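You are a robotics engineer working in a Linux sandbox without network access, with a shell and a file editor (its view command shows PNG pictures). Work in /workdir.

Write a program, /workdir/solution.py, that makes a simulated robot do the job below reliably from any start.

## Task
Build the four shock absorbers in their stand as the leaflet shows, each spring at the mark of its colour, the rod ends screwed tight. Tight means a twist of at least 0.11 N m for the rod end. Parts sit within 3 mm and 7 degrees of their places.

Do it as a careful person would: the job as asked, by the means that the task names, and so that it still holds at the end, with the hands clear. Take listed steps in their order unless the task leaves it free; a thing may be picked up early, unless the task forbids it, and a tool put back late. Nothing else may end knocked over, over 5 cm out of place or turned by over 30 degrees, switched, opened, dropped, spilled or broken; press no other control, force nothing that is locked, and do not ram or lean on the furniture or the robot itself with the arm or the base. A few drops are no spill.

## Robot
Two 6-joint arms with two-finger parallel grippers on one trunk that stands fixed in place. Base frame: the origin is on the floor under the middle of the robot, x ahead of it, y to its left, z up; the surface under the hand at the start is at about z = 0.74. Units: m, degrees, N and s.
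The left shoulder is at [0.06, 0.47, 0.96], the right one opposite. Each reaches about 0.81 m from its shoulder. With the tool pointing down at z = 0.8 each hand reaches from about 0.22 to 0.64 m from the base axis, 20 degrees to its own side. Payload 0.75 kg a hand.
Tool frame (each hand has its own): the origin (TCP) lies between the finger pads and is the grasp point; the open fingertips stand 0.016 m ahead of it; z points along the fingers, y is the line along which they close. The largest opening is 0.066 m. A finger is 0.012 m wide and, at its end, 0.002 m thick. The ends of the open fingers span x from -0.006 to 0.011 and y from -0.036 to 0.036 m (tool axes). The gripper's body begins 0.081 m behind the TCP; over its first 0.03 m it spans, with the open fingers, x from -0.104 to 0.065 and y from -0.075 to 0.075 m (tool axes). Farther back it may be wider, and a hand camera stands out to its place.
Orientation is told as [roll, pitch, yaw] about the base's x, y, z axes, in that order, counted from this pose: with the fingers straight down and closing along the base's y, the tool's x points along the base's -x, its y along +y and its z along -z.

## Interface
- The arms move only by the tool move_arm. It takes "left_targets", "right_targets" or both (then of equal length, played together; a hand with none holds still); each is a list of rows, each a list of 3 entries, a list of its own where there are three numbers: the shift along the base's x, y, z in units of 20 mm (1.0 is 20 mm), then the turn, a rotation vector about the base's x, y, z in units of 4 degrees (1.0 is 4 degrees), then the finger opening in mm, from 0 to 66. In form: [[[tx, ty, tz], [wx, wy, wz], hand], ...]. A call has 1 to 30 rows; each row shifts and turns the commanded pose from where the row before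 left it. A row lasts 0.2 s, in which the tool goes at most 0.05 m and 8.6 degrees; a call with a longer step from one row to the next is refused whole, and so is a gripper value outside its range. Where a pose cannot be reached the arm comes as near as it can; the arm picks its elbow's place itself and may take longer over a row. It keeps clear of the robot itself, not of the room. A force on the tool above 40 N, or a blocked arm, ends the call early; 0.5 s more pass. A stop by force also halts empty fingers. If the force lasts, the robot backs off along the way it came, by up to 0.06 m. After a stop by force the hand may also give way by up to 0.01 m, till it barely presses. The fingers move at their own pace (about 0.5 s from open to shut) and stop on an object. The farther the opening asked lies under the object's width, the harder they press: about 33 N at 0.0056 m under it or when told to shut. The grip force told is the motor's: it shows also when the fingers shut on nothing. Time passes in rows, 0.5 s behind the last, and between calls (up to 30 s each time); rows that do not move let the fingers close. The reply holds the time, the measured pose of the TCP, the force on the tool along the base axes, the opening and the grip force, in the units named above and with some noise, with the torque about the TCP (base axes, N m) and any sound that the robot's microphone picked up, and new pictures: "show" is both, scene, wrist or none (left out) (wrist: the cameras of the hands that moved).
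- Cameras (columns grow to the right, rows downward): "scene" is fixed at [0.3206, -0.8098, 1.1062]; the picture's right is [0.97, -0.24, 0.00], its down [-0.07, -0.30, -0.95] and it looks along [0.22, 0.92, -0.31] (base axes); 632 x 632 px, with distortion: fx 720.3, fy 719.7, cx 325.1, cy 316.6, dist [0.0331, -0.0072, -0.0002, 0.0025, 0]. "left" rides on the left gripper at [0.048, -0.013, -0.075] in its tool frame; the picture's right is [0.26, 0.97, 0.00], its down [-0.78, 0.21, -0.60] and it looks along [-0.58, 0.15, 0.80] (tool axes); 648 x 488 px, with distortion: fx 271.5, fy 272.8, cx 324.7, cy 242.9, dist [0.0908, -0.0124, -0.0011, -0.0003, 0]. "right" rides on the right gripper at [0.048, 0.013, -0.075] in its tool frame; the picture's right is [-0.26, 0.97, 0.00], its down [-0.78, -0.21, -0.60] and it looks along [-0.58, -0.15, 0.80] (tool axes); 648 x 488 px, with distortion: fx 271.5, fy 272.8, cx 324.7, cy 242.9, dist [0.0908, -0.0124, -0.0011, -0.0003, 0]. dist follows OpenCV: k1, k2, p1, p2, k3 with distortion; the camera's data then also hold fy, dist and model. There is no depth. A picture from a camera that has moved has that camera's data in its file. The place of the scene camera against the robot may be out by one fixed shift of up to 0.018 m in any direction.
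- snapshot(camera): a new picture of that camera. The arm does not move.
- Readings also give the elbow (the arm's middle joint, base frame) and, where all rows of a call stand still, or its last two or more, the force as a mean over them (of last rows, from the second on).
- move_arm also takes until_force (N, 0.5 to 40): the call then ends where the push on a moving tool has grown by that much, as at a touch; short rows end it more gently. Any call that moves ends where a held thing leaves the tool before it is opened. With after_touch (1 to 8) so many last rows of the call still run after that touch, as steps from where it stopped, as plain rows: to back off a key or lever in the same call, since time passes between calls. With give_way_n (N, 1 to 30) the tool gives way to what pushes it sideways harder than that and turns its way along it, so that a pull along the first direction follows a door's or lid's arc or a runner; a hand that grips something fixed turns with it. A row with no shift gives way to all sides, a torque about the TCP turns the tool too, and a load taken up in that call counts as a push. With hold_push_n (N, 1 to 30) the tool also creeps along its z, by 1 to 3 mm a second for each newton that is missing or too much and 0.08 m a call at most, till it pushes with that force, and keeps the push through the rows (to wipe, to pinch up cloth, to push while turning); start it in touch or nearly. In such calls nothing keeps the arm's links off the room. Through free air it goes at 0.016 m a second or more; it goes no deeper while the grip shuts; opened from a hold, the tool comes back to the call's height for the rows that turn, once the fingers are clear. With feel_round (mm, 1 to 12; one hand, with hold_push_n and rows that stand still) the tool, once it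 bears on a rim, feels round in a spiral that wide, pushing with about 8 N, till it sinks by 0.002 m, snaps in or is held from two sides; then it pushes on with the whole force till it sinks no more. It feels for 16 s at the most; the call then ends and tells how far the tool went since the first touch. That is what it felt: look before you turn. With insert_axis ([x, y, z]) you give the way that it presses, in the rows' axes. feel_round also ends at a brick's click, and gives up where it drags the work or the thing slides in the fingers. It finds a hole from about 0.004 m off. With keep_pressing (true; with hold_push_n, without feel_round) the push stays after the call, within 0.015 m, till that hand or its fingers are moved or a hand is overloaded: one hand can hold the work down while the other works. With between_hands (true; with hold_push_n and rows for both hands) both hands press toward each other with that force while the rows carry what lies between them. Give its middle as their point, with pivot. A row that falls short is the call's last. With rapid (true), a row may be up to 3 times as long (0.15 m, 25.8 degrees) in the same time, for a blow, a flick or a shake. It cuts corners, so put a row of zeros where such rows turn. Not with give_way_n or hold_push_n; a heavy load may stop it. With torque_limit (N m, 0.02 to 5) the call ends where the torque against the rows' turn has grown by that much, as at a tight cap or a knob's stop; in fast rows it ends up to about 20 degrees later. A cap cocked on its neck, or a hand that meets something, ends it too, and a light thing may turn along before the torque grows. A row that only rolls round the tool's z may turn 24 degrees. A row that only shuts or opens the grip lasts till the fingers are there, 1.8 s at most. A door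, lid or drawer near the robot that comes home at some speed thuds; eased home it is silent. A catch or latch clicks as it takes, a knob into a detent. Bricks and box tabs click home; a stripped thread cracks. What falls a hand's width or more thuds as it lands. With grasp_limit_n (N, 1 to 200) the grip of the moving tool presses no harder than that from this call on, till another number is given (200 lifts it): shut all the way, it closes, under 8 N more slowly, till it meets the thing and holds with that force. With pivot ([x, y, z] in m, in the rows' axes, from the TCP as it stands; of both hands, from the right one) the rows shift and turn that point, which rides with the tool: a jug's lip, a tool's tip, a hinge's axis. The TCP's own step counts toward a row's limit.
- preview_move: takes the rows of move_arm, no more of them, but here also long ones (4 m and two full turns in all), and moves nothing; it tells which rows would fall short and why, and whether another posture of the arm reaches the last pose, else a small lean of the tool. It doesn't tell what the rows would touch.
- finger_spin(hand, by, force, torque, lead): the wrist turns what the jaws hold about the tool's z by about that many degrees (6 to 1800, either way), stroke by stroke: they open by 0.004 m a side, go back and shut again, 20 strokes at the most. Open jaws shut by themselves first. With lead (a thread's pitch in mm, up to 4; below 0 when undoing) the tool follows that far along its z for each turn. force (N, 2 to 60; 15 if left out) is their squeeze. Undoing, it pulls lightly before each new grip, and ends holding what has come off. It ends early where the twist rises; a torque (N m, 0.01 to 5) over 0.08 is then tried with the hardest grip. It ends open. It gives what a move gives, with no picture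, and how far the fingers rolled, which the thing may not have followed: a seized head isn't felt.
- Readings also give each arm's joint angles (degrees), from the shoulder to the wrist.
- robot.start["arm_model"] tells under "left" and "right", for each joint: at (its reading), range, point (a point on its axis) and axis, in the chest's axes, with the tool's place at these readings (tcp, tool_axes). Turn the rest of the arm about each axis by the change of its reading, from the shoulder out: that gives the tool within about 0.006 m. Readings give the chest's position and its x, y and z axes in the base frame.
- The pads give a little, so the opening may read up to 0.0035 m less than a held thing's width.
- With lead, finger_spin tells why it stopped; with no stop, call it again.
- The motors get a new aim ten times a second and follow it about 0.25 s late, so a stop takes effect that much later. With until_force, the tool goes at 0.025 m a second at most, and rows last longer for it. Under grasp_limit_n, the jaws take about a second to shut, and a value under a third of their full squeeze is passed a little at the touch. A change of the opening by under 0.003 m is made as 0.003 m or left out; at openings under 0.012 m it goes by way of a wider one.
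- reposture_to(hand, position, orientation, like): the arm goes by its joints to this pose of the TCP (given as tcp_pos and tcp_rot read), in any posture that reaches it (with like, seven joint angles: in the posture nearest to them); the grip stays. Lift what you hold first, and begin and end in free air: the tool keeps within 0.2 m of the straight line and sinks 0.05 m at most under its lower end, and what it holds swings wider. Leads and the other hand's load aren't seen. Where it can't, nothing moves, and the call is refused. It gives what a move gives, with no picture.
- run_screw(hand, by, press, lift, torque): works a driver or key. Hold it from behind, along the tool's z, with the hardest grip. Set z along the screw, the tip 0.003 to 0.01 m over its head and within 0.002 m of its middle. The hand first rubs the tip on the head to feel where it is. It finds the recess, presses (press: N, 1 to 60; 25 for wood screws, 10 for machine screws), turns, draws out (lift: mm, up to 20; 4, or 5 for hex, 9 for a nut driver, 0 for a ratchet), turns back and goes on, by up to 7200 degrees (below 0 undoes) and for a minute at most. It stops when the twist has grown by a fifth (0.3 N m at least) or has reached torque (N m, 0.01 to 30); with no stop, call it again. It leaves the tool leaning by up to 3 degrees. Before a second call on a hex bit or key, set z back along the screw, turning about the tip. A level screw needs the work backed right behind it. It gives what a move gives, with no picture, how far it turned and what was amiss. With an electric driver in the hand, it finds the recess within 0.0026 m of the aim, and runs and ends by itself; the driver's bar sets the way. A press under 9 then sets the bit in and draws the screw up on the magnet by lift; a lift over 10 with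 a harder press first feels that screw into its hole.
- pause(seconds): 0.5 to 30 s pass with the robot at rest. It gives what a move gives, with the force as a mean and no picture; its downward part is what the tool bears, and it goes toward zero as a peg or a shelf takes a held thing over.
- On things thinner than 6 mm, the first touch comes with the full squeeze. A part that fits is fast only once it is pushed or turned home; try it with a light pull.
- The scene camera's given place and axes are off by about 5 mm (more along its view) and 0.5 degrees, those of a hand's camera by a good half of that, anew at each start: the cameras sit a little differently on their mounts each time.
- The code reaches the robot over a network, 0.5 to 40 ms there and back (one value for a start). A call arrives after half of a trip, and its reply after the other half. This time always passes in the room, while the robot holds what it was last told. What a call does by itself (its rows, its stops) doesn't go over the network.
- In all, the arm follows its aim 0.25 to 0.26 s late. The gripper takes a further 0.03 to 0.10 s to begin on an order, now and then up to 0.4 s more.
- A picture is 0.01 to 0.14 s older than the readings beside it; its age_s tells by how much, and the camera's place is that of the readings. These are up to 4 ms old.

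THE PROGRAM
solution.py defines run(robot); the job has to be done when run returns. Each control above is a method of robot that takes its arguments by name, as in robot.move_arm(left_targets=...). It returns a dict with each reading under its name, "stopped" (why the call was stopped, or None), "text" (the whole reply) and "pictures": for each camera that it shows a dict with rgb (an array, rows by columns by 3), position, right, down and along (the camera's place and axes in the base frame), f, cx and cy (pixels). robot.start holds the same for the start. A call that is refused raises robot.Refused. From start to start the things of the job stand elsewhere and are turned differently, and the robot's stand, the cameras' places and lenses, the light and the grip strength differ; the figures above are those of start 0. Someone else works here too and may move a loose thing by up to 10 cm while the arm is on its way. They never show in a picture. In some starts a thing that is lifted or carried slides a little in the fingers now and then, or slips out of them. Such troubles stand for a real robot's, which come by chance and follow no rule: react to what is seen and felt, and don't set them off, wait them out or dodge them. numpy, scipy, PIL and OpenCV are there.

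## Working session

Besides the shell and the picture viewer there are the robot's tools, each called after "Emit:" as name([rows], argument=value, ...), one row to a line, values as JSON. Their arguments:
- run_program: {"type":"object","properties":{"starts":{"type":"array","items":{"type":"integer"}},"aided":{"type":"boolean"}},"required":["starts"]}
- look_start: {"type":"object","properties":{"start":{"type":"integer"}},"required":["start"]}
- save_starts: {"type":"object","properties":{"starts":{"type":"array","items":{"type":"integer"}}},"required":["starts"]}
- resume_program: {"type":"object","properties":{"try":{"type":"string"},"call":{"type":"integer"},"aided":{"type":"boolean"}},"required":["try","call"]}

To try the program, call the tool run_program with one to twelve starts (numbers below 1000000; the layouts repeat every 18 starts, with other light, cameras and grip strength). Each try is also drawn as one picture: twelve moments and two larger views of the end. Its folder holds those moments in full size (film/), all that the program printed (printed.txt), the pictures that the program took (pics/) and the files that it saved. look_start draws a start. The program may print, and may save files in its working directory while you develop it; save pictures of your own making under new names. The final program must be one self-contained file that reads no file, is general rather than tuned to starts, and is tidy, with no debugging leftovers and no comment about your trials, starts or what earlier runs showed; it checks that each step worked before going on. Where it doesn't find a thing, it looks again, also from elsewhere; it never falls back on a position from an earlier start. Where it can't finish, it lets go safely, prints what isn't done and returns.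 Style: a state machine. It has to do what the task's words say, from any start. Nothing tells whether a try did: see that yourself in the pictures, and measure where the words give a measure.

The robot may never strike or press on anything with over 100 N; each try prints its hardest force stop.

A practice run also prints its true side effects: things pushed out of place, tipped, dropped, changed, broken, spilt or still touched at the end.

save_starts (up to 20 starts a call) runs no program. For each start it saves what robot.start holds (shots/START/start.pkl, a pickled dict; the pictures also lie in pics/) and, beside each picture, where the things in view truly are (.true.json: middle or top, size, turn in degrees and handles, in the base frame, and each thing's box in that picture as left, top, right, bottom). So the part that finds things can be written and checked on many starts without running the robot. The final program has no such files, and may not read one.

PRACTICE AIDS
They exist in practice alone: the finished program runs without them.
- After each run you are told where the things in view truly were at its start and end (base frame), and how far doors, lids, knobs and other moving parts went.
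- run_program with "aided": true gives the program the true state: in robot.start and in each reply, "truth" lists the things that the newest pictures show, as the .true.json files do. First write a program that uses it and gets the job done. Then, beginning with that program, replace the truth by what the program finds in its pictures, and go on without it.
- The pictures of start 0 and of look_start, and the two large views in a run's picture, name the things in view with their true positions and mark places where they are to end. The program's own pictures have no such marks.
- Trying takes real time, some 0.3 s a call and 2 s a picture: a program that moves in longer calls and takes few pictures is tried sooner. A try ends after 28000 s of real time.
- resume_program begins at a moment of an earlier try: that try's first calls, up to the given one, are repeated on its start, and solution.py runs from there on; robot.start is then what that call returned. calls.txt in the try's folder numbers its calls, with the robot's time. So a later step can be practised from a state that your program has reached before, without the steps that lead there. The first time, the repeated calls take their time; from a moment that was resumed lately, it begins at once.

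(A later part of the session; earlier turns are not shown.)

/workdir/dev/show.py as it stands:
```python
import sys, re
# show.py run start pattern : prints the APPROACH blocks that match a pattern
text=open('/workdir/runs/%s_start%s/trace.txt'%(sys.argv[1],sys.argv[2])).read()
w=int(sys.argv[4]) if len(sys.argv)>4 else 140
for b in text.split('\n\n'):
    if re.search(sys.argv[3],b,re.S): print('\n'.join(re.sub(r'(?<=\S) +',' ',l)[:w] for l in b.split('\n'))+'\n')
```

```bash
cd /workdir; ls runs | tail -15; cat dev/e_plan.py
```

```text
037_start4
037_start5
037_start7
038_start0
038_start1
038_start10
038_start11
038_start13
038_start14
038_start16
038_start2
038_start3
038_start4
038_start5
038_start7
exec(open('/workdir/dev/logs.py').read())
import time
KN={k.name:k for k in KINDS}
class Dummy:
    start={h+k:v for h in('left','right') for k,v in(('_tcp_pos',[.35,0,1]),('_tcp_rot',[0,0,0]),('_grip_width',.066),('_joint angles',[0]*7))}
def load(run):
    R=records(run); arms=[]
    for h in ('left','right'):
        a=Arm(Dummy,h,np.eye(4)); a.model=[r for r in R if r['kind']=='model' and r['hand']==h][0]['model']; a.joints=PARKED.copy(); arms.append(a)
    parts=[]
    for n,paint,pose,ri in pickle.load(open(run+'/found.pkl','rb')):
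        k=KN[n]
        if sum(p.kind is k and p.paint==paint for p in parts)<4//len(k.paints):
            parts.append(Part(k,paint,pose,k.rests[ri]))
    return arms,parts
def tilt_of(T): return angle_between(T[:3,2],-UP)
def job(run):
    arms,loose=load(run); built=[]; out=[]; t0=time.time(); short=[]
    def balls(but=None): return np.vstack([FIXED_BALLS]+[p.balls for p in loose+built if p is not but])
    def do(m):
        loose.remove(m.part); new=Part(m.part.kind,m.part.paint,m.goal,m.stop.rest); T=m.goal@m.hold; p=m.part
        short.append('%s%s%.0f'%(m.arm.name[0],'~' if m.stop.rest else '',m.cost))
        if len(sys.argv)>1: print(p.kind.name,m.arm.name,'%.1f'%m.cost,p.middle.round(),int(p.tilt),'pick tilt %.0f up%d bank %.2f'%(tilt_of(m.grasp),m.grasp[2,0]>0,m.grasp[2,1]),m.opening,'put %.0f up%d'%(tilt_of(T),T[2,0]>0),new.middle.round(),int(new.tilt),m.arm.model.joints(T).round(),'room %.1f %.1f'%(clearance(m.grasp,m.opening,balls(new),tip_allowance=AMPLE),clearance(T,p.kind.width+RELEASE_GAP,balls(new),tip_allowance=AMPLE)))
        (loose if m.stop.rest else built).append(new); return not m.stop.rest
    for p in list(loose):
        i=KINDS.index(p.kind)
        fut=np.vstack([FIXED_BALLS]+[Part(k,'',shift(0,y,k.seat)).balls for k in KINDS[:i+1] for y in SLOTS]+[o.balls for o in loose if KINDS.index(o.kind)>i])
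        if ease_of_taking(arms,p,fut)>max(ease_of_taking(arms,p,balls(p)),2)+4:
            m=move_aside(arms,p,balls)
            if np.isfinite(m.cost): do(m)
            else: out.append('STRANDED %s %s'%(p.kind.name,p.middle.round()))
    short.append('|')
    for kind in KINDS:
        for slot in SLOTS:
            paint=kind.paints[0] if slot>0 else kind.paints[-1]
            for n in range(5):
                C=[p for p in loose if p.kind is kind and p.paint==paint]
                if not C: out.append('missing'); break
                m=next_move(arms,C,slot,balls,REGRASP*(1+n))
                if not np.isfinite(m.cost):
                    out.append('NOPLAN %s %s %s'%(kind.name,slot,[(p.middle.round(),int(p.tilt)) for p in C])); short.append('X'); loose.remove(C[0]); built.append(Part(kind,paint,shift(0,slot,kind.seat))); break
                if do(m): break
        short.append('|')
    return run[-3:]+' %.0fs '%(time.time()-t0)+' '.join(short)+' '+' ; '.join(out)
if __name__=='__main__':
    runs=[r for r in sorted(glob.glob('/workdir/runs/03[34]_start*')) if len(sys.argv)<2 or r[-3:] in sys.argv[1:]]
    import multiprocessing as mp
    _m.job=job; job.__module__='sol'
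    for o in mp.Pool(2).imap(job,runs): print(o,flush=True)
```

```bash
cd /workdir && cat > /tmp/d1.py <<'E'
import glob,re,numpy as np
E=[]
for f in sorted(glob.glob('runs/038_start*/trace.txt')):
    tag='';kind=''
    for l in open(f):
        if l[:1].isupper():
            tag=l.split()[0]
            if tag=='APPROACH': kind=l.split()[4]
        if l.startswith('  descend'):
            e=np.array(re.findall(r'\[(.*?)\]',l)[-1].split(),float); E.append((f[10:18],tag,kind,e))
for tag in ('PICK','SCREW','TIGHTEN'):
    e=np.array([x[3] for x in E if x[1]==tag]); print(tag,len(e),'lat',np.percentile(np.hypot(*e[:,:2].T),[50,90,97,99,100]).round(1),'z',np.percentile(e[:,2],[0,1,3,10,50,90,97,99,100]).round(1))
for x in E:
    if np.hypot(*x[3][:2])>2 or abs(x[3][2])>2: print(x)
E
python /tmp/d1.py; grep -h -o ' f[0-9]* ' runs/038_start*/trace.txt | sort | uniq -c | sort -k2 | tr '\n' ' '; for s in 0 1 3 4 7 10; do python dev/show.py 038 $s 'damper' 170 | grep -E 'APPROACH|press|held|released' | cut -c1-150 | head -22; done | head -90
```

```text
PICK 239 lat [0.9 2.1 2.8 3.7 4.3] z [-4.7 -3.1 -2.2 -1.2 -0.2  0.6  0.9  1.4  2.1]
SCREW 152 lat [0.7 1.4 2.  2.1 2.9] z [-2.5 -2.3 -2.  -1.3 -0.3  0.4  1.9  2.7  3.1]
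TIGHTEN 116 lat [0.7 1.4 1.6 1.9 2.1] z [-2.1 -1.8 -1.6 -1.1 -0.1  1.1  2.8  3.7  4.5]
('tart0/tr', 'PICK', 'collar', array([-1.6,  1.3, -0.7]))
('tart0/tr', 'PICK', 'collar', array([ 2.2, -0.8,  2.1]))
('tart0/tr', 'PICK', 'spring', array([-0.9, -2.8, -1.7]))
('tart0/tr', 'PICK', 'spring', array([-2.2, -0.5, -1.1]))
('tart0/tr', 'PICK', 'spring', array([-1.3, -1.6, -3.2]))
('tart0/tr', 'SCREW', 'rod', array([-0.6, -0.3, -2.4]))
('tart0/tr', 'TIGHTEN', 'rod', array([-0.9,  1.2, -2.1]))
('tart0/tr', 'SCREW', 'rod', array([ 2.2, -1.9, -0.2]))
('tart0/tr', 'TIGHTEN', 'rod', array([ 0.7, -0.5,  3.2]))
('tart1/tr', 'PICK', 'spring', array([-4.3, -0.3, -4.7]))
('tart1/tr', 'PICK', 'spring', array([-2.1, -1.5, -2.2]))
('tart1/tr', 'SCREW', 'rod', array([-1.3,  0.2,  3.1]))
('tart1/tr', 'SCREW', 'rod', array([-0.6,  1. ,  3.1]))
('tart1/tr', 'TIGHTEN', 'rod', array([0.6, 0.8, 3.8]))
('tart10/t', 'PICK', 'damper', array([-3.8,  0.4, -0.6]))
('tart10/t', 'PICK', 'spring', array([-1.8, -1.2, -1. ]))
('tart10/t', 'PICK', 'cup', array([ 2.8, -1.7,  0.6]))
('tart11/t', 'PICK', 'spring', array([-2.8, -0.4, -2.8]))
('tart13/t', 'PICK', 'spring', array([-2.5, -0.6, -2. ]))
('tart13/t', 'PICK', 'rod', array([-0.8, -2.6, -0.9]))
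('tart13/t', 'TIGHTEN', 'rod', array([-0.2,  0.2,  2.3]))
('tart13/t', 'SCREW', 'rod', array([-0.8,  1.9, -2.1]))
('tart13/t', 'TIGHTEN', 'rod', array([ 0.2, -0.5,  2.5]))
('tart14/t', 'PICK', 'damper', array([-1. ,  0.5, -3.9]))
('tart14/t', 'PICK', 'damper', array([ 1. , -2.4,  0.7]))
('tart16/t', 'PICK', 'damper', array([-2.3,  1.4, -1.5]))
('tart16/t', 'PICK', 'spring', array([-1.8,  1.1, -0.9]))
('tart16/t', 'SCREW', 'rod', array([-0.7,  1.3,  2.3]))
('tart16/t', 'SCREW', 'rod', array([ 0.5, -0.1, -2.5]))
('tart16/t', 'TIGHTEN', 'rod', array([ 0.4, -0.3,  4.5]))
('tart16/t', 'TIGHTEN', 'rod', array([ 0.3, -0.6,  3.1]))
('tart16/t', 'SCREW', 'rod', array([ 0.6, -0.3, -2.1]))
('tart16/t', 'SCREW', 'rod', array([ 1.2, -1.7, -0.4]))
('tart2/tr', 'PICK', 'damper', array([-1.7,  1.3, -1.5]))
('tart2/tr', 'PICK', 'damper', array([ 3. , -2.4, -0. ]))
('tart2/tr', 'SCREW', 'rod', array([-0.7, -1.9, -0.3]))
('tart2/tr', 'SCREW', 'rod', array([-0.5, -2.1,  0.6]))
('tart2/tr', 'SCREW', 'rod', array([ 0. ,  0.4, -2.3]))
('tart3/tr', 'PICK', 'spring', array([-1.1, -3.1, -2.2]))
('tart3/tr', 'PICK', 'spring', array([-1.3, -1.1, -2.3]))
('tart3/tr', 'PICK', 'cup', array([ 1.5, -1.6, -0.1]))
('tart3/tr', 'PICK', 'rod', array([-0.7, -2.6, -0.2]))
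('tart4/tr', 'PICK', 'damper', array([-2.4,  0.1,  0. ]))
('tart4/tr', 'PICK', 'spring', array([-2.4, -0.9, -1.6]))
('tart4/tr', 'TIGHTEN', 'rod', array([1. , 0.7, 2.3]))
('tart4/tr', 'TIGHTEN', 'rod', array([-1. ,  0.7,  2.2]))
('tart5/tr', 'PICK', 'collar', array([ 0.8, -1.9,  0.4]))
('tart5/tr', 'PICK', 'spring', array([-2. , -0.5, -2.9]))
('tart7/tr', 'PICK', 'spring', array([-2.7,  0.3, -2.5]))
('tart7/tr', 'PICK', 'rod', array([-1.9, -0.9, -1.1]))
('tart7/tr', 'PICK', 'rod', array([-2.7, -2.1, -0.5]))
('tart7/tr', 'TIGHTEN', 'rod', array([-1.9,  1. ,  0.8]))
      8  f10        6  f11       19  f12       33  f13       84  f14       51  f15       52  f16       64  f17       56  f18       46  f19       40  f20        9  f21        3  f22        3  f23        6  f32       97  f33       12  f34        2  f9  APPROACH n67 t188 left damper slot -72 cost 4.5 at [-38. 183. 16.] t90 pick 27a put 64u
  held w16.6 share 0.71/206 d[ 0.5 0.1 -0.9] pitch -1.2 tilt 89.7 true [-0.5 0.9 0.6] t91 y-90.0
  held w16.6 share 0.75/207 d[ 0.2 0.2 -0.1] pitch 0.1 tilt 1.6 true [-1.1 0.2 0.7] t1 y-90.0
  press 4.9 2.7' 1.3' 2.8' 2.3' 2.6' foot [1.4 0.6 9. ]
  released true [ 0.6 0. -0. ] t0 y-90.0
APPROACH n97 t239 left damper slot -24 cost 4.2 at [-38. 231. 17.] t90 pick 26a put 64u
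  held w16.6 share 0.68/201 d[0.1 0.3 0.1] pitch 0.1 tilt 90.2 true [-1.1 0.6 2.1] t90 y-90.0
  held w16.6 share 0.71/200 d[ 0.3 0.2 -0.2] pitch 0.4 tilt 0.7 true [-1.6 -0.2 0.9] t1 y-89.0
  press 4.8 2.0' 2.0' 3.2' 2.6' 1.3' foot [1.5 0.4 9.3]
  released true [0.6 0. 0. ] t0 y-89.0
APPROACH n121 t280 left damper slot 24 cost 4.2 at [-38. 278. 17.] t90 pick 26a put 64u
  held w16.6 share 0.67/200 d[-0.2 0.2 0. ] pitch -0.2 tilt 89.9 true [-0.9 0.7 2. ] t90 y-91.0
  held w16.6 share 0.76/198 d[ 0.4 0.2 -0.1] pitch -0.8 tilt 0.7 true [-1.3 -0.2 1.4] t1 y-90.0
  press 4.0 2.4' 3.0' 3.3' 2.2' 0.8' foot [1.7 0.6 8.9]
  released true [ 0.6 0. -0. ] t0 y-90.0
APPROACH n143 t319 left damper slot 72 cost 3.6 at [-39. 135. 17.] t90 pick 20a put 72u
  held w16.6 share 0.62/204 d[ 0.7 -0.2 -1.4] pitch -2.6 tilt 87.4 true [-0.7 0.8 -0. ] t90 y-90.0
  held w16.6 share 0.74/206 d[-0.2 0.2 -0.1] pitch 0.8 tilt 3.2 true [-1.6 -0.3 1.3] t2 y-88.0
  held w16.6 share 0.73/206 d[-0.1 0.1 -0.1] pitch 0.2 tilt 0.7 true [-0.8 -0.8 0.9] t2 y-88.0
  held w16.6 share 0.77/206 d[ 0.3 0. -0.7] pitch -1.7 tilt 2.3 true [ 0. -0.2 1.1] t1 y-88.0
  held w16.6 share 0.72/206 d[-0.2 0.2 0.2] pitch 0.5 tilt 2.0 true [-0.9 0.1 0.9] t1 y-87.0
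  SETBACK the held part can't be brought to its place
APPROACH n91 t280 left damper slot -72 cost 4.8 at [-39. 183. 17.] t90 pick 30a put 64u
  held w16.6 share 0.66/203 d[0.4 0.2 0.5] pitch 0.4 tilt 91.0 true [-0.7 0.1 1. ] t91 y-90.0
  held w16.6 share 0.72/202 d[0.6 0.1 0.4] pitch 0.5 tilt 0.2 true [-0.8 -0.2 0.7] t0 y-90.0
  press 6.0 1.0' 2.7' 2.5' 2.3' 1.2' 0.1' foot [ 1.8 -0.7 9.5]
  released true [ 0.6 0. -0. ] t0 y-90.0
APPROACH n120 t332 left damper slot -24 cost 2.9 at [-39. 279. 17.] t90 pick 26a put 64u
  held w16.6 share 0.62/207 d[0.3 0.4 0.4] pitch -0.7 tilt 89.5 true [-0.4 0.3 1.4] t90 y-90.0
  held w16.6 share 0.74/206 d[0.7 0.2 0. ] pitch -0.7 tilt 0.4 true [-1.3 0.3 1.7] t1 y-89.0
  press 4.7 1.9' 3.0' 1.2' 3.0' 2.9' foot [1.9 0.7 8.6]
  released true [ 0.6 1. -0. ] t0 y-89.0
APPROACH n144 t374 left damper slot 24 cost 3.3 at [-38. 231. 17.] t90 pick 26a put 64u
  held w16.6 share 0.63/207 d[1.1 0.2 0.3] pitch -0.4 tilt 89.3 true [-0.1 0.1 1.6] t90 y-90.0
  held w16.6 share 0.74/204 d[ 0.8 0.1 -0.3] pitch 0.8 tilt 1.1 true [-2.1 0.1 0.3] t0 y-89.0
  press 5.1 2.4' 2.4' 3.1' 1.8' 1.0' foot [1.2 0.3 9.4]
  released true [ 0.6 0. -0. ] t0 y-90.0
APPROACH n172 t421 left damper slot 72 cost 6.8 at [-38. 135. 17.] t90 pick 30a put 64u
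  held w16.6 share 0.64/202 d[0. 0.2 0.5] pitch 0.6 tilt 90.7 true [-1. 0.3 1.2] t90 y-90.0
  held w16.6 share 0.72/202 d[-0. 0.1 0.5] pitch 0.7 tilt 0.7 true [-1.8 0.1 1.4] t1 y-88.0
  held w16.6 share 0.70/201 d[-0.1 0.1 0.5] pitch 0.6 tilt 0.3 true [-1.2 -0.1 1.1] t1 y-88.0
  press 5.0 2.2' 1.9' 2.9' 3.0' 0.6' foot [ 1.3 -0.1 9.4]
  released true [ 0.6 -0. -0. ] t0 y-88.0
APPROACH n30 t96 left damper slot -72 cost 2.1 at [-38. 183. 17.] t90 pick 40a put 50u
  held w16.5 share 0.74/191 d[-0.4 -0.1 0.9] pitch 0.1 tilt 90.4 true [-0.5 0.3 1. ] t90 y-90.0
  held w16.5 share 0.73/191 d[-1.2 0.3 1.9] pitch 0.3 tilt 0.2 true [-1. -0. 0.9] t0 y-90.0
  press 4.6 1.5' 1.3' 0.3' foot [ 1.6 -0.8 17.8]
  held w16.5 share 0.73/190 d[-0.7 0.2 1.4] pitch 0.8 tilt 0.6 true [-0.5 -0. 1.4] t1 y-90.0
  press 5.0 1.9' 2.1' 2.2' 2.6' 1.8' foot [0.2 0.5 9.2]
  released true [0.6 0. 0. ] t0 y-90.0
APPROACH n67 t168 left damper slot -24 cost 2.3 at [-38. 135. 16.] t90 pick 33a put 57u
  held w16.7 share 0.71/192 d[-0.1 0.3 0.5] pitch -0.5 tilt 89.6 true [0.2 0. 2.1] t90 y-90.0
  held w16.7 share 0.79/191 d[-0.2 0.3 0.2] pitch 0.1 tilt 0.7 true [-1.2 0. 1.1] t1 y-89.0
  press 4.6 2.2' 2.6' 2.4' 2.5' 1.7' foot [1. 0.2 8.9]
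  released true [0.6 0. 0. ] t0 y-90.0
APPROACH n91 t210 left damper slot 24 cost 3.2 at [-39. 230. 17.] t90 pick 26a put 64u
  held w16.5 share 0.69/191 d[-0.5 0.3 0.4] pitch 0.2 tilt 90.3 true [ 0. -0.4 1.4] t90 y-90.0
  held w16.5 share 0.75/191 d[-0.9 0.2 0.3] pitch 0.9 tilt 0.7 true [-1. -0.1 0.4] t0 y-89.0
  press 5.0 1.1' 3.2' 2.8' 2.0' 1.0' 0.1' foot [ 1. -0.3 9.6]
  released true [ 0.6 0. -0. ] t0 y-89.0
APPROACH n119 t257 left damper slot 72 cost 2.6 at [-39. 279. 17.] t90 pick 18a put 72u
  held w16.5 share 0.68/199 d[ 0.2 -0.1 -0.9] pitch 0.1 tilt 89.8 true [ 0.8 -0.1 -0.1] t90 y-90.0
  held w16.5 share 0.73/196 d[ 0. -0.1 -0.9] pitch -2.4 tilt 2.8 true [1.2 0.2 1.1] t0 y-90.0
  held w16.5 share 0.69/202 d[ 0.1 0.2 -0.2] pitch 0.8 tilt 3.4 true [ 1. -0.5 1.4] t3 y-90.0
  held w16.5 share 0.69/209 d[ 0.3 0.1 -0.5] pitch 1.0 tilt 0.3 true [0.9 0.2 1.4] t1 y-89.0
APPROACH n44 t138 left damper slot -72 cost 4.8 at [-39. 183. 17.] t90 pick 30a put 64u
  held w16.8 share 0.72/204 d[-0.4 0.1 -0.4] pitch -1.0 tilt 89.7 true [-0.2 0.9 1.7] t91 y-90.0
  held w16.8 share 0.71/204 d[-0.1 -0.1 -0.8] pitch -1.5 tilt 0.1 true [0.1 0.3 1.2] t1 y-88.0
  press 5.2 0.5' 1.7' 3.0' 1.7' 2.3' 1.5' foot [ 1. -0. 9.]
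  released true [0.6 0. 0. ] t0 y-88.0
APPROACH n69 t198 left damper slot -24 cost 2.3 at [-38. 279. 17.] t90 pick 18a put 72u
  held w16.6 share 0.71/201 d[ 0.1 0. -0.8] pitch -2.9 tilt 87.4 true [0.1 0.3 1.1] t90 y-90.0
  held w16.6 share 0.72/201 d[ 0.1 -0.1 -1.1] pitch -2.3 tilt 0.8 true [0.8 0.5 1.4] t3 y-89.0
  press 4.4 2.3' 1.4' 2.9' 2.4' 2.1' 0.4' 0.4' foot [ 1.7 -0.4 9.1]
  released true [0.6 0. 0. ] t0 y-89.0
APPROACH n94 t240 left damper slot 24 cost 2.9 at [-39. 231. 17.] t90 pick 18a put 72u
  held w16.6 share 0.74/201 d[ 0.3 0.1 -0.3] pitch -2.5 tilt 87.4 true [ 0.6 -0.1 1. ] t90 y-90.0
  held w16.6 share 0.68/203 d[ 0.1 -0. -0.3] pitch -1.8 tilt 0.8 true [-0.4 -0.2 1.3] t2 y-88.0
  press 4.4 1.7' 1.0' 2.8' 2.0' 2.5' 1.2' foot [1.1 0.5 9.1]
  released true [0.6 0. 0. ] t0 y-89.0
APPROACH n122 t288 left damper slot 72 cost 4.6 at [-39. 135. 17.] t90 pick 20a put 72u
  held w16.8 share 0.71/210 d[-0.1 0. 0.7] pitch -1.9 tilt 88.1 true [0.5 0.5 1.3] t90 y-90.0
  held w16.8 share 0.72/210 d[-0.4 0. 0.8] pitch -0.9 tilt 1.1 true [0.5 0.4 0.5] t1 y-89.0
  press 6.1 1.5' 0.9' 3.8' 2.4' 2.4' foot [0.5 0.4 9.1]
  released true [0.6 0. 0. ] t0 y-89.0
APPROACH n62 t205 left damper slot -72 cost 2.0 at [-39. 182. 17.] t90 pick 40a put 50u
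  held w16.5 share 0.74/207 d[-0.5 -0.1 0.8] pitch -0.0 tilt 90.5 true [-0.3 0.9 0.2] t90 y-90.0
  held w16.5 share 0.80/207 d[-0.9 0.3 1.7] pitch -0.1 tilt 0.5 true [-1.2 0.3 1.5] t1 y-91.0
  press 4.9 1.5' 1.7' 0.3' 0.3' foot [ 2. -0.7 17.1]
  held w16.5 share 0.77/204 d[-0.7 0.2 1.4] pitch 0.6 tilt 0.7 true [-0.8 0.5 0.9] t1 y-91.0
```

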